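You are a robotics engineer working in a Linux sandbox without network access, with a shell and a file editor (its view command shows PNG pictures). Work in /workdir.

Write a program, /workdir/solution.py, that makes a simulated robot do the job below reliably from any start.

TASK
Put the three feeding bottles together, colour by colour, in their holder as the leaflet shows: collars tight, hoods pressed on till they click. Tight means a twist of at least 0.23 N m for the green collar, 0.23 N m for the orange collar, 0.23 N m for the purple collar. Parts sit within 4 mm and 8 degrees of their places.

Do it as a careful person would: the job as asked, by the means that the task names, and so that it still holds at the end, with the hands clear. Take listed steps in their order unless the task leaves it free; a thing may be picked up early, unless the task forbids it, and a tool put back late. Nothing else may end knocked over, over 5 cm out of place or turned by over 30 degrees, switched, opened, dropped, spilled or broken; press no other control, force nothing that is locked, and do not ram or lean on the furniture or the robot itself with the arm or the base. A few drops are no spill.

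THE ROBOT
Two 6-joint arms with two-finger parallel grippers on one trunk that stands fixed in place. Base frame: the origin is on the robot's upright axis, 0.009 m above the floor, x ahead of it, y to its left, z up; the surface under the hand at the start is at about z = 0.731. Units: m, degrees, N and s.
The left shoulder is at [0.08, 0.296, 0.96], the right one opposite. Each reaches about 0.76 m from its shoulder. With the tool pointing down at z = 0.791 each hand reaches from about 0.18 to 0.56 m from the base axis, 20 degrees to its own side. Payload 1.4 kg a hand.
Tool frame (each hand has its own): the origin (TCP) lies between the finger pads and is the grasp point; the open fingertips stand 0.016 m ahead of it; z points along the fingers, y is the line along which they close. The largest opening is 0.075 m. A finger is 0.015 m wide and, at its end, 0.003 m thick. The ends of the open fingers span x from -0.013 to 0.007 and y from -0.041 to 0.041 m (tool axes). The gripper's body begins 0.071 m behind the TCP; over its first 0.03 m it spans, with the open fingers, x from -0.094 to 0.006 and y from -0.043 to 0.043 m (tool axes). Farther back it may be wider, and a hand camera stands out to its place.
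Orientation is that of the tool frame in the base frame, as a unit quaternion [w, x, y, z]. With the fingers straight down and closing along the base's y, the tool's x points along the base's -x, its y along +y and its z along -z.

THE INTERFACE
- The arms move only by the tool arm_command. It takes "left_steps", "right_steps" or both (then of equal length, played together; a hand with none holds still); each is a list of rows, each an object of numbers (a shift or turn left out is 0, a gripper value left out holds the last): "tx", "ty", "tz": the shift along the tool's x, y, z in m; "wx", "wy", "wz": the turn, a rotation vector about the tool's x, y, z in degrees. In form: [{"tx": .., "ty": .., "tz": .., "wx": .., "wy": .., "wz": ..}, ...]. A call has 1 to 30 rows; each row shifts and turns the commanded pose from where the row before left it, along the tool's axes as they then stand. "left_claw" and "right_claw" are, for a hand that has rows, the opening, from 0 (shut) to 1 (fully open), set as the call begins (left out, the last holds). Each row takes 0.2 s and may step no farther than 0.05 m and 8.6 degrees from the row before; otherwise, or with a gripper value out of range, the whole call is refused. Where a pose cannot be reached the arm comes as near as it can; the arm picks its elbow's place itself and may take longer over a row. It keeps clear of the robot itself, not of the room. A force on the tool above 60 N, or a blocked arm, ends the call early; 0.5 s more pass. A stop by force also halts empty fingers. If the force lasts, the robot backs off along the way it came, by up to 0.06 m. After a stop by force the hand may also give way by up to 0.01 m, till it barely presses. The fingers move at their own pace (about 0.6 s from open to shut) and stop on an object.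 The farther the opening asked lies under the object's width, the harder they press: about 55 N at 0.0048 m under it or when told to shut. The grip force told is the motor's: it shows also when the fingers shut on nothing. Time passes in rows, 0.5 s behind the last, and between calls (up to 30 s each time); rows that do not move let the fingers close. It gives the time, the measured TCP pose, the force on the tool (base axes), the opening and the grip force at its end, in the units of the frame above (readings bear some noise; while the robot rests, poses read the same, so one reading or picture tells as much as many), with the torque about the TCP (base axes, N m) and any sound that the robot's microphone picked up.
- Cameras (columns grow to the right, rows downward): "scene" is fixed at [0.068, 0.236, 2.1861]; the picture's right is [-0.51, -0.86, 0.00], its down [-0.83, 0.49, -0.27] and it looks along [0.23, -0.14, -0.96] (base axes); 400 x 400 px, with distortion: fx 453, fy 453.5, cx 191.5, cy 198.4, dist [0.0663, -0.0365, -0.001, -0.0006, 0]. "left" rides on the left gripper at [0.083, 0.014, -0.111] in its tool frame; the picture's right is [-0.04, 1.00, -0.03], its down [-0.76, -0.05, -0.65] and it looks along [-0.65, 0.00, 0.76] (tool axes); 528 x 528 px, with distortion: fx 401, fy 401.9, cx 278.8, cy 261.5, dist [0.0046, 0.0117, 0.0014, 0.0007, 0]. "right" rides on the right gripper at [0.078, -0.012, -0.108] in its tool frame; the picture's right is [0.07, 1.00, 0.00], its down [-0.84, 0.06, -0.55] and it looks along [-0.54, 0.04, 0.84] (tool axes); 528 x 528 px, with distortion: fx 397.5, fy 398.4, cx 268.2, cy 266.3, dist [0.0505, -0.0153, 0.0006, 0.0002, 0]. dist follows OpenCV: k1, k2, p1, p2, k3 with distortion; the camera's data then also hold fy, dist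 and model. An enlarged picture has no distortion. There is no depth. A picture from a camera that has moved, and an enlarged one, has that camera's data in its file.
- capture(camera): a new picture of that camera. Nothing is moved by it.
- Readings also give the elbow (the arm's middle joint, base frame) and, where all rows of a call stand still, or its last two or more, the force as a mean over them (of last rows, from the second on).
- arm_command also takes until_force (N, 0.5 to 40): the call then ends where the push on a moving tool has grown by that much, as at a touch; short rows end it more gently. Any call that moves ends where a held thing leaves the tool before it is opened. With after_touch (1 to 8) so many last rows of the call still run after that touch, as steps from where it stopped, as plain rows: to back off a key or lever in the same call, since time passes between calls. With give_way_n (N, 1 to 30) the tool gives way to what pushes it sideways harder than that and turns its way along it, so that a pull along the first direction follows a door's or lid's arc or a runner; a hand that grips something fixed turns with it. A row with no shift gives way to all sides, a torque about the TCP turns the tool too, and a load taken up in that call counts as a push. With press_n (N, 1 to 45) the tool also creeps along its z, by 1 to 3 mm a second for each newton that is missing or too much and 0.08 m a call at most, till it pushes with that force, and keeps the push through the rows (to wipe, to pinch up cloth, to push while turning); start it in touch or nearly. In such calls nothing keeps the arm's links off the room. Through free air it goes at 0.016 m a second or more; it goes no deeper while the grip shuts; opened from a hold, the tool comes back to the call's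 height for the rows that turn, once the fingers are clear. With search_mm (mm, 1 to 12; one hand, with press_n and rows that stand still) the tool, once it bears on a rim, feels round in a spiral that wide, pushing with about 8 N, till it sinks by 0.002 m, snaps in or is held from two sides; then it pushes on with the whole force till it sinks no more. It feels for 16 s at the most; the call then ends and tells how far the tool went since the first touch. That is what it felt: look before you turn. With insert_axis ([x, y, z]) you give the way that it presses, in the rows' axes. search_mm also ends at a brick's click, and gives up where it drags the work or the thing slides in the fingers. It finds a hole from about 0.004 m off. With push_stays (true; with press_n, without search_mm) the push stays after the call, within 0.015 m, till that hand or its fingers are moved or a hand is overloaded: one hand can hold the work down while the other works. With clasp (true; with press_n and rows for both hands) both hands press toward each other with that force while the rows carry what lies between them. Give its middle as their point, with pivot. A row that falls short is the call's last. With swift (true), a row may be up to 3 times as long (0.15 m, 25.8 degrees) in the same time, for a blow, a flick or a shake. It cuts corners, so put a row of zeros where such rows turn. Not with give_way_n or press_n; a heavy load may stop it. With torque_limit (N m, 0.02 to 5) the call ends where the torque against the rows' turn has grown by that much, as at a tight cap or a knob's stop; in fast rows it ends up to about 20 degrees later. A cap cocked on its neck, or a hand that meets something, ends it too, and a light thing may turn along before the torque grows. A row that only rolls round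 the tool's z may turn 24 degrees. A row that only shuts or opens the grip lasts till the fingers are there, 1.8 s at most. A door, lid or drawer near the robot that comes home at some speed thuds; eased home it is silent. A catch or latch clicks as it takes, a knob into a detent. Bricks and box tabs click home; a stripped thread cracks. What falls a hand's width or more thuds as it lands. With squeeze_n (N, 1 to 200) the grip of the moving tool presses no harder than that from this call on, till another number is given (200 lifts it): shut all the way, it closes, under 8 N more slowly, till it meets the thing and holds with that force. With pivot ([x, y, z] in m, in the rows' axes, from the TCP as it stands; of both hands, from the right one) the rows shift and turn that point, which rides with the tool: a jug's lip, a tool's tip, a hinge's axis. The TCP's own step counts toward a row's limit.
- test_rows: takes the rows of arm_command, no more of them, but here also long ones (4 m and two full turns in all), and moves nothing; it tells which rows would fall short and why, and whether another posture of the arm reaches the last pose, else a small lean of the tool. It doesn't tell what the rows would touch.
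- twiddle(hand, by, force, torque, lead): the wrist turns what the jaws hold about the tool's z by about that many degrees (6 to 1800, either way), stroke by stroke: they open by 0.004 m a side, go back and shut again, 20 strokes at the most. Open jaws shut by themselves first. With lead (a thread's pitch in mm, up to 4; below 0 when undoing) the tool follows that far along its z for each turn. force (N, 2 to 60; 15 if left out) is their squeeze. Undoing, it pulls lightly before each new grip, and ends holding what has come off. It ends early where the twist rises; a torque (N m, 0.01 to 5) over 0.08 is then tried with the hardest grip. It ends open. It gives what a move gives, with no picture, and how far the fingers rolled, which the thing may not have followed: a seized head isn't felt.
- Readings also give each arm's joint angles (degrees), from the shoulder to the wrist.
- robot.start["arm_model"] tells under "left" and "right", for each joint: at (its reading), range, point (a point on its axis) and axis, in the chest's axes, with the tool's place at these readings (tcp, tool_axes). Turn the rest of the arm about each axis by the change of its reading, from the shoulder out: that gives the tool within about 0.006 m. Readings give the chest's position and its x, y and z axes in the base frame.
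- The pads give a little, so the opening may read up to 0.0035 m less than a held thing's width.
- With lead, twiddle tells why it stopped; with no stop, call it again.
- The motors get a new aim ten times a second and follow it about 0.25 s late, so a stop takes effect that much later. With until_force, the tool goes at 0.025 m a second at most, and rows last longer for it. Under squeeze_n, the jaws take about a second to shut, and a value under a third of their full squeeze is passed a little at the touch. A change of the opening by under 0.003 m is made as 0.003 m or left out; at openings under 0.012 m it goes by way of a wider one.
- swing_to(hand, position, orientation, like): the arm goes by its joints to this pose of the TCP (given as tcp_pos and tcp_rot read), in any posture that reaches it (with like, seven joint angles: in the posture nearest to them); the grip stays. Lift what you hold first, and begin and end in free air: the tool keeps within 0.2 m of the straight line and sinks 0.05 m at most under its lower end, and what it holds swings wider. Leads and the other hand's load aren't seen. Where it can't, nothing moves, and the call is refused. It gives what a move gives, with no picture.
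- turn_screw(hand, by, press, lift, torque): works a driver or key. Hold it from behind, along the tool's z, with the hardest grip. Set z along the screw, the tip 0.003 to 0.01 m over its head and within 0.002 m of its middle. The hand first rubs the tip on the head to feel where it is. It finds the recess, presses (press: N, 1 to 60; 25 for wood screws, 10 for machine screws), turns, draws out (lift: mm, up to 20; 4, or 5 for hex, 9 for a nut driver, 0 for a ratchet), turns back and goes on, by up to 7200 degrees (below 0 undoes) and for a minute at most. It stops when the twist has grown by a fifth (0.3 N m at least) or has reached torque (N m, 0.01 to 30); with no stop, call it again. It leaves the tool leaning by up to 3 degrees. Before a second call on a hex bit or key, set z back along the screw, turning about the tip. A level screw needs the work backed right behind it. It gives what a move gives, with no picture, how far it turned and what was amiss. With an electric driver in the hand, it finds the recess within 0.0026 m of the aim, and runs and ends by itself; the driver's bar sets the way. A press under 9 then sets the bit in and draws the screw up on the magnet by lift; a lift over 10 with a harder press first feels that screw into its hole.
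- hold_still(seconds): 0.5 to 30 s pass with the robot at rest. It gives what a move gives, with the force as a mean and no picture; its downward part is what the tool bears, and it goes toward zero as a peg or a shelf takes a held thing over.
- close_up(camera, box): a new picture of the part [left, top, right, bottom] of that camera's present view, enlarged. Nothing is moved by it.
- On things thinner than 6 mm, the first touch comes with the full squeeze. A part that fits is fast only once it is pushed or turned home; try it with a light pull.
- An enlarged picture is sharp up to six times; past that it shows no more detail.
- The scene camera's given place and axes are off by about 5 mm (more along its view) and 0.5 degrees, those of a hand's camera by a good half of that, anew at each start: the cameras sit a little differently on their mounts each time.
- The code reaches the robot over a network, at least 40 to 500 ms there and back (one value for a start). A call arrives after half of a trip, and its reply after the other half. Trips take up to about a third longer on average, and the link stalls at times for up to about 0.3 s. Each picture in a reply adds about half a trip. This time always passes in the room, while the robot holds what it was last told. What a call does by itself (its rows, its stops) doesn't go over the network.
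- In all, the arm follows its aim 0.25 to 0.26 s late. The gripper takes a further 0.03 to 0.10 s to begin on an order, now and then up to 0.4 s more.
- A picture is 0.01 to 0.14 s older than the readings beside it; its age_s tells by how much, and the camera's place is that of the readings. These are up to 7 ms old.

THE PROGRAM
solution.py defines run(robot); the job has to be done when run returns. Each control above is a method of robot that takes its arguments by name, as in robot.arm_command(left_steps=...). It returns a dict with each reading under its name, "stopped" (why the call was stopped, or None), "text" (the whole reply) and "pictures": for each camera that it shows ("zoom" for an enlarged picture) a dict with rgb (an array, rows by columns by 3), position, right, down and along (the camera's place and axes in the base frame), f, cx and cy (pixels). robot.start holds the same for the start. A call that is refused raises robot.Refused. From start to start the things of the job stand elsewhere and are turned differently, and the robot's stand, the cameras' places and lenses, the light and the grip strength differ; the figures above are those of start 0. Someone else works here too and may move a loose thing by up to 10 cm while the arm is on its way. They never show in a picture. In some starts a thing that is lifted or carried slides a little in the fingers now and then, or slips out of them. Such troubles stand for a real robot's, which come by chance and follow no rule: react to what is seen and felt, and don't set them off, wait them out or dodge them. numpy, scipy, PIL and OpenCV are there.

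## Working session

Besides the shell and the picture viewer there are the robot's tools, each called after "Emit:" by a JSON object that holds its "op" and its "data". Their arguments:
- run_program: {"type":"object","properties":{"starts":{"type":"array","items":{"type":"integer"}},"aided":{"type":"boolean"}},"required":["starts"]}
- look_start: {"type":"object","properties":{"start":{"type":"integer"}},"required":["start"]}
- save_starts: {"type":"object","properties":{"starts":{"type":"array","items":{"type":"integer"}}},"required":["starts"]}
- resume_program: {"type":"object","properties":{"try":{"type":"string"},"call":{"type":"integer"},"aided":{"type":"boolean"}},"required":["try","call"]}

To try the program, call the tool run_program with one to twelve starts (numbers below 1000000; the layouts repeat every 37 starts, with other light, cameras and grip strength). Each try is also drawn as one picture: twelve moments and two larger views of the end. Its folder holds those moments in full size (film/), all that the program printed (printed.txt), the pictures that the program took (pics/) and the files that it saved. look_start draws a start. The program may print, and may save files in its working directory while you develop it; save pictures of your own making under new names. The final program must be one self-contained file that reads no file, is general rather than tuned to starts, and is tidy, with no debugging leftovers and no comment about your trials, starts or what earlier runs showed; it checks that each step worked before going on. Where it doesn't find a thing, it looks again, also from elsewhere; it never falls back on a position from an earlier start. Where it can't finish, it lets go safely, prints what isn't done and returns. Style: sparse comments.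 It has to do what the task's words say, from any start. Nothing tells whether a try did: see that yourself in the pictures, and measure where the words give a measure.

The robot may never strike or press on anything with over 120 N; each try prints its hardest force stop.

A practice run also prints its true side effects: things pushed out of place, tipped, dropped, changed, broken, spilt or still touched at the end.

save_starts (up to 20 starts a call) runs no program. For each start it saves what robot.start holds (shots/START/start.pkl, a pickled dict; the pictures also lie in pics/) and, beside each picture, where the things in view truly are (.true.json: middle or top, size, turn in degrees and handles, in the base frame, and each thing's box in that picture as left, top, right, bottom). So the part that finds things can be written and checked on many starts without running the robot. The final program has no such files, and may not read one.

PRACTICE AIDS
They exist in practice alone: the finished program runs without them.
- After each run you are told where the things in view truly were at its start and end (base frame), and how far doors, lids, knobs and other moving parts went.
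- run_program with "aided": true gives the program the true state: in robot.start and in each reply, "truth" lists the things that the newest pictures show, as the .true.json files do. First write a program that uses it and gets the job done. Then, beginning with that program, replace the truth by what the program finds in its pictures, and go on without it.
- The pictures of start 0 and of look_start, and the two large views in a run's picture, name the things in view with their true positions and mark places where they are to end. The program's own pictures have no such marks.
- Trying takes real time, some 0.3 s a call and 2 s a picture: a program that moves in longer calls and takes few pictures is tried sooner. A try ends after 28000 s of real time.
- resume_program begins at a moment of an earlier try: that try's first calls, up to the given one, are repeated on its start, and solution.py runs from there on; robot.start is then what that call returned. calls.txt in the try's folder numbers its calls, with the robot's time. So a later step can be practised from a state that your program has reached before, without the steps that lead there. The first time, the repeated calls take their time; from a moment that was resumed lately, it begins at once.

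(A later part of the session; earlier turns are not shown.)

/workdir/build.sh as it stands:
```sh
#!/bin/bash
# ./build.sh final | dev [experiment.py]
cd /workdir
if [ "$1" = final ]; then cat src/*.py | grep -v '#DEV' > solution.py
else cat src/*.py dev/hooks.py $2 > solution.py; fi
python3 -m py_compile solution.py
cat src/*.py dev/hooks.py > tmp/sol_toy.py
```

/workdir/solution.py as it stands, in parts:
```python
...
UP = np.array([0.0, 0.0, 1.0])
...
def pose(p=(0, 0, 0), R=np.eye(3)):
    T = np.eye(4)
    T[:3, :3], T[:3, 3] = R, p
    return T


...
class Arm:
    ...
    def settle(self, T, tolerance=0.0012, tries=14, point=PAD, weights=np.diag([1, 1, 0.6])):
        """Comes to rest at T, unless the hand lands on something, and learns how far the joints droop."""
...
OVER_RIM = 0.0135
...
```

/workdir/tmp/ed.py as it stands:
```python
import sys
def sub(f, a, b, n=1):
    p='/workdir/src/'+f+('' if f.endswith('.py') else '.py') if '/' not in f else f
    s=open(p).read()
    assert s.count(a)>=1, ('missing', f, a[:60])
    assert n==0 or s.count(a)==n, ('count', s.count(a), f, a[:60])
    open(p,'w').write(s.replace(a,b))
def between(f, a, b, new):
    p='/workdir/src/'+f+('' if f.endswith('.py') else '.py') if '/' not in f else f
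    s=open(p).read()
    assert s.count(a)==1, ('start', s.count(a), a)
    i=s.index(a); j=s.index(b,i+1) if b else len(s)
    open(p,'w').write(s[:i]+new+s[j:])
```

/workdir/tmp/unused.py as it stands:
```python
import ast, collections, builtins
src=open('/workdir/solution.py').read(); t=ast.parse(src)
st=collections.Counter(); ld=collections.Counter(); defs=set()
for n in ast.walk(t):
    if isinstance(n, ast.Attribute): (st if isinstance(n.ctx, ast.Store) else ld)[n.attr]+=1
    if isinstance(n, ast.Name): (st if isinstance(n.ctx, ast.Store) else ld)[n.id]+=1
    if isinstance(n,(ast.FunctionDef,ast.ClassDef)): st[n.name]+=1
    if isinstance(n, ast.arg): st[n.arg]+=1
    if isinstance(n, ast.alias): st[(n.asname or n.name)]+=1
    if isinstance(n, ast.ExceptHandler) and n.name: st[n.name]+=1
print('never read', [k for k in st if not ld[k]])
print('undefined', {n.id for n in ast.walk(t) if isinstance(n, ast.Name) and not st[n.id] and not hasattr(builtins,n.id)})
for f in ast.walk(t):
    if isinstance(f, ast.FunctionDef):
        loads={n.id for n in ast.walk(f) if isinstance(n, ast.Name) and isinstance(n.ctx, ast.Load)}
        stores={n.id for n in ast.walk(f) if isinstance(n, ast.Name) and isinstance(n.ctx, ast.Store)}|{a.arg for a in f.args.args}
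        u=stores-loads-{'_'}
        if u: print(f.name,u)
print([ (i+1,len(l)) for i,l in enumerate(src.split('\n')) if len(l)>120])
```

```bash
cd /workdir && for s in 461 445 482; do echo == $s; sed -n '/CHECKPOINT survey/,$p' runs/057_start$s/log.txt | grep -v "view\|held" | cut -c1-210; done
```

```text
== 461
[61 95.2] CHECKPOINT survey
[61 95.2] PICK purple collar right 0
[61 95.2] hover right purple collar [ 0.544 -0.161  0.743] 0.2366 [16.6 58.3 67.5 39.4 -1.3  0.4]
[67 108.4] take [0.018 0.049 0.018] [ 1.1  0.9 17.5]
[68 111.6] settle [-2.13  1.16 -2.46] [ 0.2   0.29  0.72 -0.49 -0.07 -0.23]
[69 114.4] settle [1.4  0.45 0.41] [ 0.08  0.34 -0.23  0.12 -0.09 -0.12]
[70 117.2] settle [-1.76 -2.92 -1.62] [-0.2   0.3   0.58 -0.13  0.07  0.35]
[71 120.0] settle [-0.522  0.565 -0.066] [ 0.08  0.27  0.21  0.07 -0.04  0.14]
[71 120.0] straddle err [-0.5  0.6 13.4] [-0.1  0.1  0.2] gap 0.004 F [ 1.3  0.4 -0.1] M [-0.04  0.03 -0.03] open 67.0 0.0
[72 121.8] nearly shut err [-0.5  0.9 13.3] [-0.1  0.1  0.2] gap 0.004 F [0.5 1.1 0.6] M [-0.01  0.02  0.03] open 51.0 0.0
[73 125.2] settle [3.6 2.5 5.4] [ 0.1  -0.37 -0.68  0.78  0.15 -0.05]
[74 128.1] settle [3.8 1.8 5.4] [-0.11 -0.86 -0.32  0.39  0.69  0.09]
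[75 130.9] settle [4.  1.3 5.3] [-0.15 -0.96 -0.74  0.73  0.67  0.12]
[76 133.7] settle [3.9 1.6 5.3] [-0.11 -1.27 -0.67  0.65  0.65  0.08]
[78 136.1] shut 0.0454 gap 0.004 F [0.2 0.  0. ] M [0.04 0.   0.02] open 43.8 50.4
[79 136.1]    T collar [0.538, -0.16] z0.744 yaw-31.0 tilt0 
[81 139.7]    T collar [0.541, -0.159] z0.794 yaw-31.0 tilt1 
[81 139.7]    T collar [0.541, -0.159] z0.794 yaw-31.0 tilt1  tray [0.602, -0.242] z0.74 yaw-71.0 tilt0  tray [0.436, 0.361] z0.74 yaw-76.0 tilt0 
[86 150.6] settle [1.37 0.75 0.08] [ 0.05  0.44 -0.22  0.07 -0.07 -0.08]
[87 153.4] settle [ 0.84 -1.01  0.02] [-0.1   0.23  0.24 -0.24  0.    0.25]
[88 156.3] settle [-1.46  2.42  0.05] [ 0.25  0.16  0.3  -0.05 -0.01 -0.31]
[89 159.1] settle [-0.55  1.66 -0.31] [ 0.26  0.26  0.66 -0.49 -0.07 -0.24]
[90 161.9] settle [-2.15 -0.43 -0.68] [ 0.1   0.3   1.26 -0.55  0.04 -0.23]
[91 164.7] settle [ 0.14 -1.2  -0.46] [ 0.03  0.34  1.07 -0.78 -0.02  0.29]
[92 166.9] stoop [ 6.  -0.2 14.5] [ 0.08  1.01 -0.76  0.44 -0.02 -0.25] [-1.2 -0.7  0.8]
[93 168.9] stoop [ 1.87 -1.68  3.89] [ 0.13  1.49 -0.68  0.4  -0.1  -0.27] [-2.7 -0.4 -0.1]
[94 170.4] stoop [-0.1  -1.71 -0.  ] [ 0.01  1.62 -0.69  0.37  0.1  -0.15] [-4.  -0.7  2.4]
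[98 176.7]    T collar [0.537, -0.161] z0.744 yaw-31.0 tilt0  tray [0.601, -0.239] z0.74 yaw-71.0 tilt0  tray [0.436, 0.361] z0.74 yaw-76.0 tilt0 
[98 176.7] PICK purple collar right 1
[98 176.7] hover right purple collar [ 0.544 -0.162  0.743] 0.2368 [16.6 58.  68.  39.2 -1.3  0.3]
[104 185.6] take [-0.046 -0.001  0.026] [-2. -1. 15.]
[105 188.8] settle [3.24 1.13 3.79] [ 0.1   0.01 -0.45  0.28  0.01 -0.03]
[106 191.7] settle [-4.66 -1.75 -2.42] [ 0.02 -0.12  1.79 -0.95  0.05 -0.1 ]
[107 194.5] settle [ 1.8  -0.06  2.24] [-0.03  0.   -0.18  0.2   0.09 -0.1 ]
[108 197.3] settle [-0.24 -2.49 -0.82] [-0.19  0.17  0.43 -0.28  0.01  0.36]
[109 200.1] settle [-2.08 -4.27 -2.14] [-0.42  0.31  0.76 -0.24  0.1   0.52]
[109 200.1] straddle err [-2.  -4.2 10. ] [-0.2  0.6  0.1] gap 0.008 F [ 2.4  0.5 -0.2] M [ 0.02  0.03 -0.02] open 67.8 0.0
[110 202.7] pinched err [-6.9  3.2  9.8] [-0.2  0.6  0.1] gap 0.008 F [ 1.1 -0.1  0.5] M [-0.01 -0.02  0.  ] open 44.2 6.7
[112 207.4] nearly shut err [-0.7 -0.3 15. ] [-0.1  0.  -0.3] gap 0.004 F [-2.8 -0.2  0.2] M [0.   0.   0.01] open 52.2 0.1
[113 210.8] settle [1.9  1.8  2.11] [ 0.04  0.11 -0.26  0.26 -0.18 -0.1 ]
[114 213.6] settle [1.5  0.02 0.99] [-0.12 -0.1   0.37 -0.4  -0.07  0.13]
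[115 216.4] settle [1.98 0.11 0.2 ] [-0.14  0.34 -0.3  -0.05 -0.06  0.13]
[116 219.2] settle [-0.93 -0.34  1.29] [-0.11 -0.39  0.65 -0.22 -0.03  0.31]
[117 220.4] shut 0.0455 gap 0.002 F [-0.2  0.6  0.3] M [ 0.01 -0.03  0.02] open 43.7 49.7
[118 220.4]    T collar [0.546, -0.167] z0.744 yaw-29.0 tilt0 
[120 224.0]    T collar [0.546, -0.166] z0.792 yaw-29.0 tilt0 
[120 224.0]    T collar [0.546, -0.166] z0.792 yaw-29.0 tilt0  tray [0.601, -0.239] z0.74 yaw-71.0 tilt0  tray [0.436, 0.361] z0.74 yaw-76.0 tilt0 
[125 235.6] settle [ 0.519  0.366 -0.84 ] [-0.16  0.93 -0.3   0.27  0.13  0.12]
[126 238.4] settle [-1.84 -0.15 -0.51] [-0.13  0.05  1.32 -0.78  0.09  0.07]
[127 241.2] settle [-4.83 -1.02 -1.59] [-0.14  0.27  2.77 -1.33  0.14  0.03]
[128 244.0] settle [-2.91 -1.66 -0.01] [-0.23 -0.05  0.97 -0.1   0.12  0.34]
[129 246.8] settle [-0.752  0.267  0.058] [-0.08  0.02  0.63 -0.29  0.03  0.28]
[130 249.2] stoop [ 5.4  2.4 15.4] [ 0.03  1.45 -0.39  0.04  0.04 -0.21] [-2.9 -0.8  0.4]
[131 251.4] stoop [-0.884  0.341 -0.097] [ 0.06  1.37 -0.57  0.22  0.02 -0.19] [-2.5  0.2 -0.1]
[135 257.8]    T collar [0.541, -0.166] z0.744 yaw-30.0 tilt0  tray [0.6, -0.239] z0.74 yaw-71.0 tilt0  tray [0.436, 0.361] z0.74 yaw-76.0 tilt0 
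[135 257.8] PICK green collar right 0
[135 257.8] hover right green collar [ 0.574 -0.301  0.743] 0.2452 [ 0.5 61.1 62.2 42.1 -1.4  0.4]
[141 267.5] take [-0.122  0.053  0.037] [ 0.5  1.3 14.5]
[142 270.7] settle [-3.55  0.92 -2.06] [-0.06 -0.02  1.54 -0.76  0.14  0.16]
[143 273.5] settle [-0.43 -1.02  0.04] [-0.23  0.08  0.45 -0.25  0.08  0.23]
[143 273.5] straddle err [-0.4 -1.  13.6] [-0.   0.1 -0.1] gap 0.004 F [ 0.8  0.2 -0.3] M [-0.01  0.01  0.01] open 67.6 0.0
[144 275.4] nearly shut err [-0.5 -0.7 13.5] [-0.   0.1 -0.1] gap 0.004 F [-2.5  0.2 -0.5] M [ 0.    0.01 -0.03] open 51.6 0.0
[145 278.8] settle [0.79 1.41 2.38] [ 0.05 -0.34  0.36 -0.03 -0.11 -0.04]
[146 281.6] settle [0.77 1.11 0.22] [ 0.04  0.01  0.25 -0.23 -0.05 -0.16]
[147 283.3] shut 0.0454 gap 0.001 F [-0.1  0.6  1. ] M [-0.01 -0.02 -0.01] open 44.9 49.8
[148 283.3]    T collar [0.567, -0.298] z0.744 yaw66.0 tilt0 
[150 286.9]    T collar [0.568, -0.297] z0.789 yaw66.0 tilt0 
[150 286.9]    T collar [0.568, -0.297] z0.789 yaw66.0 tilt0  tray [0.601, -0.238] z0.74 yaw-71.0 tilt0  tray [0.436, 0.361] z0.74 yaw-76.0 tilt0 
[155 298.1] settle [-0.511 -0.551 -0.419] [-0.16  0.21  0.53 -0.25  0.15  0.09]
[156 300.4] stoop [ 5.7  0.5 14.7] [ 0.01  1.18 -0.35  0.11  0.01  0.04] [-0.6 -0.9  0. ]
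[157 302.4] stoop [0.62 0.94 3.2 ] [-0.    1.64 -0.39  0.08 -0.11  0.08] [-0.8  0.2  0.5]
[158 303.8] stoop [-0.872  0.903 -0.223] [-0.05  1.78 -0.5   0.19  0.    0.  ] [-2.4  0.   0.9]
[162 310.0]    T collar [0.567, -0.299] z0.744 yaw66.0 tilt0  tray [0.601, -0.239] z0.74 yaw-71.0 tilt0  tray [0.436, 0.361] z0.74 yaw-76.0 tilt0 
[162 310.0] PICK orange collar right 0
[162 310.0] hover right orange collar [ 0.531 -0.251  0.743] 0.3702 [  6.7  51.6  80.4  34.2  -6.5 -19.1]
[168 319.6] take [-0.032  0.035  0.024] [ 2.5  0.3 17. ]
[169 322.9] settle [-3.29 -1.33 -2.84] [-0.22  0.29  1.12 -0.66  0.11  0.16]
[170 325.7] settle [-3.81 -1.34 -3.03] [-0.22  0.52  0.95 -0.45  0.08  0.28]
[171 328.6] settle [-1.07  1.68 -0.08] [ 0.05  0.23  0.53 -0.24  0.11  0.17]
[172 331.4] settle [-0.07   0.974  0.216] [0.01 0.37 0.14 0.05 0.15 0.27]
[172 331.4] straddle err [-0.   1.  13.9] [0.  0.2 0.2] gap 0.004 F [-1.5 -0.4 -0.4] M [ 0.01 -0.02 -0.02] open 67.8 0.1
[173 333.2] nearly shut err [-0.   0.8 13.9] [0.  0.2 0.2] gap 0.004 F [-0.8 -0.5  0.1] M [-0.01  0.    0.02] open 51.7 0.1
[174 336.6] settle [ 1.27 -2.02  1.32] [-0.34  0.09  0.19 -0.03  0.12  0.13]
[175 339.4] settle [2.98 1.58 1.85] [-0.01  0.18 -0.35  0.15  0.12  0.06]
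[176 342.2] settle [0.78 1.1  0.31] [-0.05  0.06  0.3  -0.42  0.3   0.2 ]
[177 343.9] shut 0.0454 gap 0.002 F [-1.4  0.1  1. ] M [ 0.   -0.03 -0.01] open 44.5 50.1
[178 343.9]    T collar [0.524, -0.249] z0.744 yaw68.0 tilt0 
[180 347.5]    T collar [0.523, -0.25] z0.783 yaw68.0 tilt1 
[180 347.5]    T collar [0.523, -0.25] z0.783 yaw68.0 tilt1  tray [0.601, -0.239] z0.74 yaw-71.0 tilt0  tray [0.436, 0.361] z0.74 yaw-76.0 tilt0 
[185 358.3] settle [-0.636  0.75  -0.658] [ 0.01  0.52  0.55 -0.4   0.12 -0.01]
[186 361.2] settle [ 1.83 -0.25 -0.25] [-0.07  0.69 -0.08 -0.26  0.02  0.07]
[187 364.3] settle [-0.528 -0.45  -0.416] [-0.09  0.54  0.58 -0.52  0.05  0.07]
[188 366.5] stoop [ 5.9  0.3 14.6] [ 0.1   1.07 -0.6   0.51 -0.08 -0.08] [-0.6 -0.6  0.3]
[189 368.5] stoop [2.1 0.2 6.2] [ 0.07  1.92 -0.59  0.51 -0.09 -0.11] [-1.3  0.3  0. ]
[190 370.1] stoop [-1.34 -0.62 -0.86] [ 0.16  1.95 -0.62  0.5  -0.21 -0.14] [-1.6  0.1  1.7]
[194 376.4]    T collar [0.524, -0.249] z0.744 yaw68.0 tilt0  tray [0.601, -0.239] z0.74 yaw-71.0 tilt0  tray [0.436, 0.361] z0.74 yaw-76.0 tilt0 
[200 387.8] cpu 27.1209
== 445
[67 110.7] CHECKPOINT survey
[67 110.7] PICK green collar right 0
[67 110.7] hover right green collar [ 0.388 -0.357  0.741] 0.0 [ -9.3  39.7 105.4  34.4  -2.9   0. ]
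[73 124.1] take [0.011 0.03  0.039] [ 0.2 -0.6 13.2]
[73 124.1] straddle err [ 0.2 -0.7 13.1] [-0.3 -0.1 -0.1] gap 0.001 F [ 0.  -0.1 -0.6] M [-0.02  0.05 -0.02] open 75.0 0.1
[74 126.5] nearly shut err [-0.1 -0.4 13.5] [-0.3 -0.  -0.2] gap 0.001 F [0.  0.5 0.2] M [-0.02  0.    0.02] open 57.0 0.0
[75 130.0] settle [-0.34  0.79  3.3 ] [ 0.14 -0.82  0.13  0.88 -0.03 -0.01]
[76 133.1] settle [0.41 0.7  3.11] [-0.08 -0.89 -0.13  1.22  0.53  0.26]
[77 136.0] settle [1.09 0.97 2.98] [-0.01 -0.98 -0.38  1.43  0.58  0.22]
[78 138.9] settle [1.11 0.95 2.97] [ 0.01 -1.26 -0.06  0.91  0.62  0.13]
[80 141.6] shut 0.0516 gap 0.002 F [-0.4 -0.5  0.5] M [ 0.02 -0.03  0.02] open 50.8 57.8
[81 141.6]    T collar [0.395, -0.36] z0.739 yaw74.0 tilt0 
[83 145.5]    T collar [0.394, -0.359] z0.78 yaw74.0 tilt0 
[83 145.5]    T collar [0.394, -0.359] z0.78 yaw74.0 tilt0  tray [0.393, -0.478] z0.735 yaw-125.0 tilt0 
[88 157.2] stoop [ 5.7 -1.  10.6] [-0.07  1.24 -0.42  0.06  0.18  0.06] [-0.9  0.3  0.8]
[89 159.1] stoop [ 4.2 -0.4  8.4] [-0.1   2.06 -0.07 -0.36  0.13  0.11] [-2.4  0.3  5.5]
[90 160.8] stoop [ 4.2 -0.7  8.2] [-0.05  2.65 -0.06 -0.33  0.12  0.05] [-1.9  0.2  6.6]
[94 167.4] recapture green collar 0.8189 [ 2.1 -5.8  0. ]
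[94 167.4]    T collar [0.397, -0.366] z0.739 yaw76.0 tilt0  tray [0.393, -0.478] z0.735 yaw-125.0 tilt0 
[94 167.4] PICK green collar right 1
[94 167.4] hover right green collar [ 0.39  -0.363  0.741] 0.0 [-10.   40.6 103.6  35.3  -2.9  -0.1]
[100 177.4] take [-0.018 -0.004  0.02 ] [ 0.5  0.3 13.7]
[100 177.4] straddle err [ 0.5  0.3 13.7] [-0.3 -0.  -0.1] gap 0.001 F [-0.6 -0.1  0.2] M [-0.01 -0.01 -0.03] open 73.8 0.1
[101 180.8] pinched err [ 0.6  9.  14. ] [-0.1 -0.1 -0. ] gap 0.001 F [-0.4  1.2  0.4] M [ 0.02 -0.03 -0.06] open 45.2 8.6
[103 185.9] nearly shut err [-0.6 -0.2 14.3] [-0.1 -0.2  0.2] gap 0.002 F [-1.4  0.4 -0.5] M [-0.02 -0.01 -0.01] open 58.4 0.1
[104 189.4] settle [-0.015  0.337  0.658] [ 0.09 -0.2   0.3   0.01 -0.08 -0.02]
[105 191.3] shut 0.0516 gap 0.001 F [-0.3  1.1 -0.1] M [-0.02  0.02  0.01] open 51.0 57.0
[106 191.3]    T collar [0.396, -0.374] z0.739 yaw76.0 tilt0 
[108 195.2]    T collar [0.394, -0.373] z0.779 yaw76.0 tilt1 
[108 195.2]    T collar [0.394, -0.373] z0.779 yaw76.0 tilt1  tray [0.393, -0.478] z0.735 yaw-125.0 tilt0 
[113 206.7] settle [-0.138  0.921 -0.465] [ 0.16  0.38  0.43 -0.16 -0.02 -0.01]
[114 209.6] settle [ 0.137 -0.146 -0.334] [ 0.05  0.46  0.31 -0.11  0.01  0.15]
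[115 211.9] stoop [ 7.5 -1.5 11.7] [-0.05  1.31 -0.35  0.18 -0.05 -0.13] [-1.9  0.9  0.3]
[116 213.8] stoop [ 2.44 -1.06  3.77] [ 0.05  1.33 -0.34  0.19 -0.03 -0.1 ] [-0.6  0.4  0.9]
[117 215.3] stoop [-0.326 -0.001  0.247] [-0.01  1.59 -0.43  0.17 -0.08 -0.13] [-2.   0.1  0.8]
[121 221.8] recapture purple ring 0.8572 [-0.3 -7.9  0. ]
[121 221.8]    T collar [0.399, -0.367] z0.739 yaw75.0 tilt0  tray [0.395, -0.469] z0.735 yaw-125.0 tilt0 
[121 221.8] PICK orange collar right 0
[121 221.8] hover right orange collar [ 0.285 -0.478  0.741] 0.3974 [-40.9  31.4 120.3  27.7  -3.5 -26.6]
[127 234.0] take [0.051 0.032 0.074] [-0.1 -1.3 14.7]
[128 237.5] settle [-0.352  0.126 -0.126] [-0.04  0.21  0.36 -0.13  0.12  0.16]
[128 237.5] straddle err [-0.4  0.1 13.3] [ 0.1 -0.1  0. ] gap 0.003 F [-0.2 -0.7  0.3] M [ 0.02 -0.01  0.01] open 74.0 0.0
[129 239.4] nearly shut err [-0.2  0.6 13.3] [0.1 0.1 0.2] gap 0.004 F [-0.9  0.3 -1.2] M [-0.01 -0.02 -0.02] open 58.0 0.1
[130 242.9] settle [ 1.7  -1.8   1.23] [ 0.04 -0.05 -0.03  0.14 -0.14 -0.16]
[131 245.8] settle [-0.54 -0.43 -1.09] [-0.04  0.57  0.05 -0.11 -0.14  0.  ]
[132 247.2] shut 0.0516 gap 0.004 F [ 0.2  0.7 -0.3] M [ 0.03 -0.02  0.06] open 50.8 58.0
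[133 247.2]    T collar [0.295, -0.47] z0.739 yaw177.0 tilt0 
[135 251.0]    T collar [0.295, -0.47] z0.783 yaw177.0 tilt0 
[135 251.0]    T collar [0.295, -0.47] z0.783 yaw177.0 tilt0  tray [0.395, -0.469] z0.735 yaw-125.0 tilt0 
[140 262.8] settle [-1.36 -0.35  0.06] [-0.27  0.16  0.22  0.    0.09  0.38]
[141 265.7] settle [-0.633  0.31   0.012] [-0.04  0.05  0.43 -0.21 -0.11  0.2 ]
[142 268.2] stoop [ 6.6 -5.2 11.8] [-0.14  1.02 -0.26  0.03  0.18 -0.14] [-0.1  0.9  0.4]
[143 270.1] stoop [ 2.31 -1.48  4.29] [-0.08  0.9  -0.22 -0.01  0.13 -0.15] [-1.4  0.3  1.3]
[144 271.6] stoop [-0.76   0.888 -0.188] [-0.05  1.15 -0.35  0.08  0.17 -0.16] [-0.2  0.7  0.5]
[148 278.3]    T collar [0.295, -0.469] z0.739 yaw168.0 tilt0  tray [0.395, -0.469] z0.735 yaw-125.0 tilt0 
[148 278.3] PICK purple collar right 0
[148 278.3] hover right purple collar [ 0.331 -0.421  0.741] 0.4136 [-18.7  33.5 116.7  29.3  -3.   25.4]
[154 290.9] take [ 0.041 -0.002 -0.005] [ 0.8  0.7 15.6]
[155 294.5] settle [-0.27  1.53 -0.43] [ 0.14  0.15  0.52 -0.36  0.01 -0.05]
[156 297.4] settle [-0.656  0.143 -0.136] [-0.04  0.06  0.58 -0.36  0.02  0.24]
[156 297.4] straddle err [-0.7  0.1 13.3] [ 0.  -0.1  0.1] gap 0.003 F [-0.4 -1.   0.1] M [-0.04 -0.02 -0.01] open 73.8 0.0
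[157 299.3] nearly shut err [-0.7  0.5 13.2] [0.  0.1 0.1] gap 0.004 F [-1.3  0.1  0.2] M [ 0.01 -0.04  0.02] open 57.8 0.0
[158 302.8] settle [ 0.838 -0.319  0.873] [ 0.01 -0.11  0.34 -0.15 -0.13 -0.12]
[159 305.7] settle [ 0.926  0.104 -0.197] [ 0.06  0.29  0.09 -0.08 -0.04  0.1 ]
[160 307.0] shut 0.0516 gap 0.002 F [-0.4  0.2 -0.1] M [0.03 0.   0.03] open 51.0 57.8
[161 307.0]    T collar [0.339, -0.416] z0.739 yaw123.0 tilt0 
[163 310.9]    T collar [0.338, -0.415] z0.781 yaw122.0 tilt3 
[163 310.9]    T collar [0.338, -0.415] z0.781 yaw122.0 tilt3  tray [0.395, -0.469] z0.735 yaw-125.0 tilt0 
[168 322.7] stoop [ 7.2 -2.2 10.7] [ 0.09  1.13 -0.25  0.07 -0.07  0.02] [-1.7 -0.2  1.3]
[169 324.6] stoop [ 3.02 -0.7   4.66] [ 0.01  1.35 -0.24  0.06 -0.01  0.04] [-1.5 -0.2  0.3]
[170 326.2] stoop [-0.838  0.623 -0.402] [-0.03  1.43 -0.19 -0.04  0.    0.01] [-1.   0.4  2.8]
[174 332.8]    T collar [0.339, -0.416] z0.739 yaw132.0 tilt0  tray [0.395, -0.469] z0.735 yaw-125.0 tilt0 
[180 344.4] cpu 34.31
== 482
[69 108.7] CHECKPOINT survey
[69 108.7] PICK green collar right 0
[69 108.7] hover right green collar [ 0.389 -0.357  0.741] 0.0 [ -9.3  39.5 105.7  34.3  -2.8   0. ]
[75 121.2] take [ 0.052  0.021 -0.083] [-0.9 -0.3 13.3]
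[76 124.3] settle [-0.772  0.063 -0.473] [ 0.07  0.23  0.12  0.1  -0.13  0.14]
[76 124.3] straddle err [-0.7  0.1 12.7] [-0.1  0.2  0.2] gap 0.003 F [-0.7 -0.2 -0.3] M [0.   0.06 0.01] open 74.9 0.0
[77 126.1] nearly shut err [-0.7 -0.  12.7] [0.  0.2 0.1] gap 0.003 F [-0.6 -0.5 -0.2] M [ 0.02 -0.01 -0.03] open 57.0 0.1
[78 129.5] settle [-0.    1.41  3.23] [ 0.07 -0.76  0.13  0.83  0.32  0.09]
[79 132.2] settle [0.12 0.72 3.23] [-0.01 -1.08  0.22  0.9   0.43  0.2 ]
[80 135.0] settle [0.32 0.76 3.07] [-0.12 -1.08 -0.11  1.41  0.75  0.34]
[81 137.8] settle [0.32 0.64 3.12] [-0.13 -1.19 -0.04  1.26  0.82  0.38]
[83 140.6] shut 0.0516 gap 0.002 F [-0.8  0.2  0.8] M [-0.04  0.   -0.01] open 51.2 58.1
[84 140.6]    T collar [0.393, -0.36] z0.739 yaw74.0 tilt0 
[86 144.1]    T collar [0.392, -0.36] z0.781 yaw74.0 tilt0 
[86 144.1]    T collar [0.392, -0.36] z0.781 yaw74.0 tilt0  tray [0.393, -0.477] z0.735 yaw-125.0 tilt0 
[91 155.3] settle [-0.342  0.32  -0.244] [-0.02  0.2   0.49 -0.25  0.11  0.09]
[92 157.5] stoop [ 6.3 -1.  10.6] [-0.    1.46 -0.59  0.33 -0.03 -0.17] [-1.6 -0.4  1.8]
[93 159.2] stoop [ 4.7 -0.8  8.7] [ 0.04  2.09 -0.2  -0.16 -0.09 -0.19] [-3.   0.5  5.5]
[94 160.8] stoop [ 4.9 -0.4  8.5] [-0.02  2.74 -0.34  0.04 -0.09 -0.14] [-2.   0.4  7.8]
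[98 166.9] recapture green collar 0.5367 [9.3 1.5 0. ]
[98 166.9]    T collar [0.4, -0.36] z0.737 yaw75.0 tilt10  tray [0.393, -0.477] z0.735 yaw-125.0 tilt0 
[98 166.9] PICK green collar right 1
[98 166.9] hover right green collar [ 0.389 -0.357  0.741] 0.0 [ -9.4  39.7 105.4  34.3  -2.8   0.1]
[102 171.9] recapture green collar 0.479 [9.4 1.1 0. ]
[105 174.4] recapture green collar 0.5488 [10.   1.7  0. ]
[105 174.4] TROUBLE the green collar isn't where it was
[108 177.3]    T collar [0.4, -0.36] z0.737 yaw75.0 tilt10  tray [0.393, -0.477] z0.735 yaw-125.0 tilt0 
[111 179.7] hunt green collar 1 green [(0.63, array([ 0.395, -0.356,  0.745]))]
[114 183.4] examine green collar 0.823 1.0 [ 0.397 -0.354  0.745] [-0.092 -0.139  0.986]
[117 188.8] examine green collar 0.7851 1.0 [ 0.397 -0.353  0.744] [-0.097 -0.175  0.98 ]
[117 188.8] examined green collar [ 0.397 -0.354  0.745] [-0.095 -0.157  0.983] [np.float64(0.3335419189306907), np.float64(0.33202714008110973)] 4.74
[117 188.8]    T collar [0.4, -0.36] z0.737 yaw75.0 tilt10  collar [0.293, -0.477] z0.739 yaw177.0 tilt0  collar [0.337, -0.425] z0.739 yaw123.0 tilt0  tray [0.393, -0.477] z0.735 yaw-125.0 tilt0 
[117 188.8] PICK green collar right 2
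[117 188.8] hover right green collar [ 0.397 -0.354  0.745] 0.04 [ -8.2  32.6 115.9  20.9  -1.2   9.5]
[123 205.2] take [-0.045 -0.012  0.056] [1.2 0.3 9.9]
[124 208.7] settle [ 0.447 -0.67   0.893] [-0.02 -0.14  0.26  0.   -0.11  0.2 ]
[125 211.5] settle [-1.28  0.24 -1.64] [-0.01  0.56  0.21 -0.11 -0.03 -0.02]
[126 214.2] settle [-1.38  0.84 -0.68] [ 0.07  0.28  0.47 -0.2   0.   -0.03]
[127 217.0] settle [-0.333 -0.628 -0.631] [-0.13  0.31  0.49 -0.45  0.1   0.27]
[128 218.7] shut 0.0516 gap 0.004 F [ 0.6 -0.5  0.9] M [0.   0.02 0.01] open 51.5 57.9
[129 218.7]    T collar [0.398, -0.359] z0.737 yaw77.0 tilt13 
[131 222.1]    T collar [0.398, -0.358] z0.78 yaw77.0 tilt12 
[131 222.1]    T collar [0.398, -0.358] z0.78 yaw77.0 tilt12  tray [0.392, -0.487] z0.735 yaw-125.0 tilt0 
[136 234.0] settle [0.81 1.03 0.1 ] [ 0.11  0.45 -0.17  0.23  0.07 -0.04]
[137 236.8] settle [-1.39 -0.41 -0.35] [-0.07  0.42  0.7  -0.37 -0.01  0.14]
[138 239.5] settle [-0.41  -0.203 -0.053] [-0.03  0.38  0.39 -0.16 -0.02  0.21]
[139 241.7] stoop [ 6.4 -1.4 10.6] [ 0.03  1.21 -0.43  0.27  0.03 -0.2 ] [-0.9 -0.1  0.9]
[140 243.4] stoop [ 2.24 -0.49  3.47] [-0.01  1.37 -0.35  0.24  0.04 -0.25] [-0.4  0.2  0.8]
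[141 244.8] stoop [-1.03  0.03 -1.04] [-0.01  1.42 -0.46  0.3   0.05 -0.23] [-1.5 -0.3  0.8]
[145 250.9]    T collar [0.399, -0.363] z0.739 yaw56.0 tilt12  tray [0.392, -0.487] z0.735 yaw-125.0 tilt0 
[145 250.9] PICK orange collar right 0
[145 250.9] hover right orange collar [ 0.289 -0.47   0.742] 0.64 [-42.   31.1 121.3  26.9  -3.4 -34.4]
[149 257.9] recapture purple collar 0.8188 [-0.364 -0.809  0.   ]
[151 262.0] take [ 0.12   0.04  -0.024] [ 1.1 -1.2 14.6]
[152 265.1] settle [ 0.257 -0.466 -0.054] [-0.03  0.41  0.25 -0.2  -0.03  0.19]
[152 265.1] straddle err [ 0.3 -0.5 13.4] [-0.  -0.   0.1] gap 0.004 F [ 0.3  1.  -1.1] M [ 0.   -0.01 -0.01] open 73.6 0.0
[153 266.9] nearly shut err [ 0.1 -0.7 13.4] [-0.1  0.1  0.1] gap 0.004 F [0.7 0.6 0.1] M [ 0.02  0.02 -0.02] open 57.6 0.1
[154 270.2] settle [-0.075 -0.38   0.826] [-0.01  0.1   0.28  0.04 -0.15  0.04]
[155 271.9] shut 0.0515 gap 0.003 F [0.  0.4 0.4] M [0.01 0.02 0.  ] open 49.9 58.0
[156 271.9]    T collar [0.291, -0.488] z0.739 yaw177.0 tilt0 
[158 275.3]    T collar [0.29, -0.489] z0.783 yaw177.0 tilt0 
[158 275.3]    T collar [0.29, -0.489] z0.783 yaw177.0 tilt0  tray [0.392, -0.487] z0.735 yaw-125.0 tilt0 
[163 286.2] stoop [ 6.8 -6.9 12.1] [ 0.1   1.2  -0.13  0.02  0.06 -0.04] [-0.7  0.6  1.4]
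[164 288.2] stoop [ 2.7 -3.4  5.2] [ 0.11  1.04 -0.12 -0.04  0.17  0.1 ] [-0.4  0.9  0.1]
[165 289.6] stoop [-0.251 -0.504  0.052] [ 0.11  1.32 -0.21  0.08  0.13  0.06] [-0.4  0.4  1.6]
[169 295.7]    T collar [0.291, -0.489] z0.739 yaw177.0 tilt0  tray [0.392, -0.487] z0.735 yaw-125.0 tilt0 
[169 295.7] PICK purple collar right 0
[169 295.7] hover right purple collar [ 0.333 -0.417  0.742] 0.1681 [-21.4  33.7 116.6  28.9  -3.2  18.1]
[175 307.4] take [ 0.041 -0.54   0.054] [ 1.1 -0.5 16.1]
[176 310.6] settle [-0.608 -0.259 -0.359] [-0.08  0.24  0.55 -0.44 -0.09  0.19]
[176 310.6] straddle err [-0.6 -0.3 12.9] [-0.1 -0.1  0. ] gap 0.004 F [-0.7  1.  -0.7] M [-0.02  0.   -0.03] open 73.9 0.0
[177 312.1] nearly shut err [-0.5 -0.2 12.9] [-0.1 -0.1  0. ] gap 0.004 F [-0.4  0.5 -0.1] M [-0.03 -0.05  0.  ] open 58.9 0.0
[178 315.5] settle [0.481 0.478 0.89 ] [ 0.08  0.01  0.33 -0.02 -0.11 -0.08]
[179 317.2] shut 0.0514 gap 0.002 F [ 0.4 -0.6  0.4] M [-0.05 -0.01  0.01] open 50.9 58.2
[180 317.2]    T collar [0.336, -0.435] z0.739 yaw124.0 tilt0 
[182 320.7]    T collar [0.335, -0.435] z0.783 yaw123.0 tilt0 
[182 320.7]    T collar [0.335, -0.435] z0.783 yaw123.0 tilt0  tray [0.392, -0.487] z0.735 yaw-125.0 tilt0 
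[187 331.8] stoop [ 7.5 -3.  10.5] [-0.04  0.97 -0.14  0.03  0.12  0.04] [-1.   0.2  1.4]
[188 333.6] stoop [ 2.45 -0.78  3.29] [-0.07  1.11 -0.2   0.08  0.17  0.11] [-0.5  0.4  1. ]
[189 335.0] stoop [0.931 0.112 0.683] [-0.09  1.44 -0.17  0.09  0.12  0.03] [-1.2 -0.3  1.4]
[193 341.1]    T collar [0.337, -0.435] z0.739 yaw124.0 tilt0  tray [0.392, -0.487] z0.735 yaw-125.0 tilt0 
[199 350.7] cpu 48.2992
```

```bash
cd /workdir/tmp && python3 - <<'E'
from ed import sub
sub('f_job','arm.settle(pose(UP * OVER_RIM) @ T, tries=5)','arm.settle(pose(UP * OVER_RIM) @ T)')
E
cd /workdir && sed -n '/CHECKPOINT survey/,$p' runs/057_start449/log.txt | grep  "PICK\|shut\|straddle\|pinched\|TROUBLE" | cut -c1-170; ./build.sh final && python3 tmp/unused.py; diff tmp/final_v4.py solution.py; awk 'length>120' solution.py | wc -l; cp solution.py tmp/final_v5.py; cp -r src tmp/src_v11
```

```text
[63 102.4] PICK orange collar right 0
[69 115.5] straddle err [ 0.9  0.1 13.3] [-0.1  0.   0.1] gap 0.001 F [-0.8  1.  -0.1] M [ 0.    0.03 -0.01] open 69.0 0.0
[70 117.6] nearly shut err [ 0.9 -0.1 13.1] [-0.1 -0.  -0. ] gap 0.001 F [-0.1 -0.9  0.1] M [ 0.01  0.   -0.04] open 54.1 0.0
[76 132.4] shut 0.0469 gap 0.002 F [ 0.2 -0.3  1. ] M [-0.02  0.01  0.03] open 46.2 51.1
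[93 162.5] PICK orange collar right 1
[99 171.5] straddle err [-0.  -1.  13.4] [-0.1 -0.1 -0.1] gap 0.001 F [-0.8  0.4 -0.1] M [ 0.02  0.01 -0.01] open 69.2 0.0
[100 175.3] pinched err [-3.3  6.4 13.4] [-0.1 -0.  -0.1] gap 0.002 F [-0.7  0.3 -0.1] M [ 0.01 -0.01  0.01] open 41.0 5.6
[102 179.9] nearly shut err [ 0.3  0.8 13.7] [-0.  -0.1  0.1] gap 0.001 F [0.4 0.4 0.4] M [ 0.    0.   -0.02] open 54.0 0.1
[106 190.2] shut 0.0469 gap 0.001 F [-0.8  0.8 -0.1] M [ 0.01 -0.03  0.03] open 46.1 50.7
[121 215.9] PICK purple collar right 0
[127 227.1] straddle err [ 0.3  0.6 13.1] [ 0.1  0.1 -0. ] gap 0.002 F [-0.4  1.  -0.1] M [ 0.02  0.   -0.05] open 69.0 0.2
[128 229.1] nearly shut err [ 0.2  1.1 12.7] [ 0.1  0.1 -0.1] gap 0.002 F [-1.1  0.5 -0.7] M [-0.03 -0.01  0.02] open 54.0 0.1
[130 234.3] shut 0.0470 gap 0.002 F [0.  0.5 0. ] M [-0.01 -0.01  0.01] open 45.9 50.6
[144 258.1] PICK green collar right 0
[150 267.7] straddle err [-0.3 -0.7 14.1] [-0.   0.1 -0.1] gap 0.001 F [-0.4  0.2 -0.3] M [ 0.02 -0.02 -0.01] open 68.9 0.1
[151 270.0] nearly shut err [-0.3 -0.7 14.2] [-0.1  0.1 -0.2] gap 0.001 F [0.2 0.5 0.1] M [ 0.01 -0.02 -0.01] open 52.9 0.0
[153 275.1] shut 0.0470 gap 0.001 F [-0.5  0.2 -0.6] M [ 0.01 -0.01  0.  ] open 46.1 51.0
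never read ['run', '__init__', '__str__', '_']
undefined set()
sweep {'self'}
routes {'self'}
likeliest {'self'}
stances {'self'}
rise {'self'}
misfit {'self'}
lay_in {'self'}
hook_on {'self'}
press_home {'self'}
[]
1353a1354
> OVER_RIM = 0.0135
1456a1458,1471
>     def straddle(self, arm, collar, T):
>         """Nearly shuts the fingers above the tray's rim, so that they can't grip that too; gives the pose to grip at.
> 
>         After a failed attempt it first slides the collar toward the tray's middle."""
>         arm.settle(pose(UP * OVER_RIM) @ T)
>         if self.troubles and collar.level == TRAY:
>             shift = pose(0.008 * unit((self.tray_places[1] - collar.p) * [1, 1, 0]))
>             T = shift @ T
>             arm.jaws(0, 4)
>             arm.glide(pose(UP * OVER_RIM) @ T, 0.002)
>             self.world.put(collar, shift @ collar.T, TRAY)
>         arm.jaws(self.width(collar) + 0.007, 4)
>         return T
> 
1459,1460c1474,1475
<         was = thing.p
<         arm.glide(pose(UP * 0.009) @ T, 0.006, opening=self.gape(thing))
---
>         was, squat = thing.p, thing.kind == "collar" and thing.R[2, 2] == 1
>         arm.glide(pose(UP * (OVER_RIM if squat else 0.009)) @ T, 0.006, opening=self.gape(thing))
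1466,1470c1481
<         if thing.kind == "collar" and thing.R[2, 2] == 1:
<             # Nearly shut while still above the tray's rim, the fingers can't catch that as well.
<             arm.settle(pose(UP * 0.009) @ T, 0.002, 4)
<             arm.jaws(self.width(thing) + (0.003 if self.troubles else 0.007))
<         arm.settle(T)
---
>         arm.settle(self.straddle(arm, thing, T) if squat else T)
0
```

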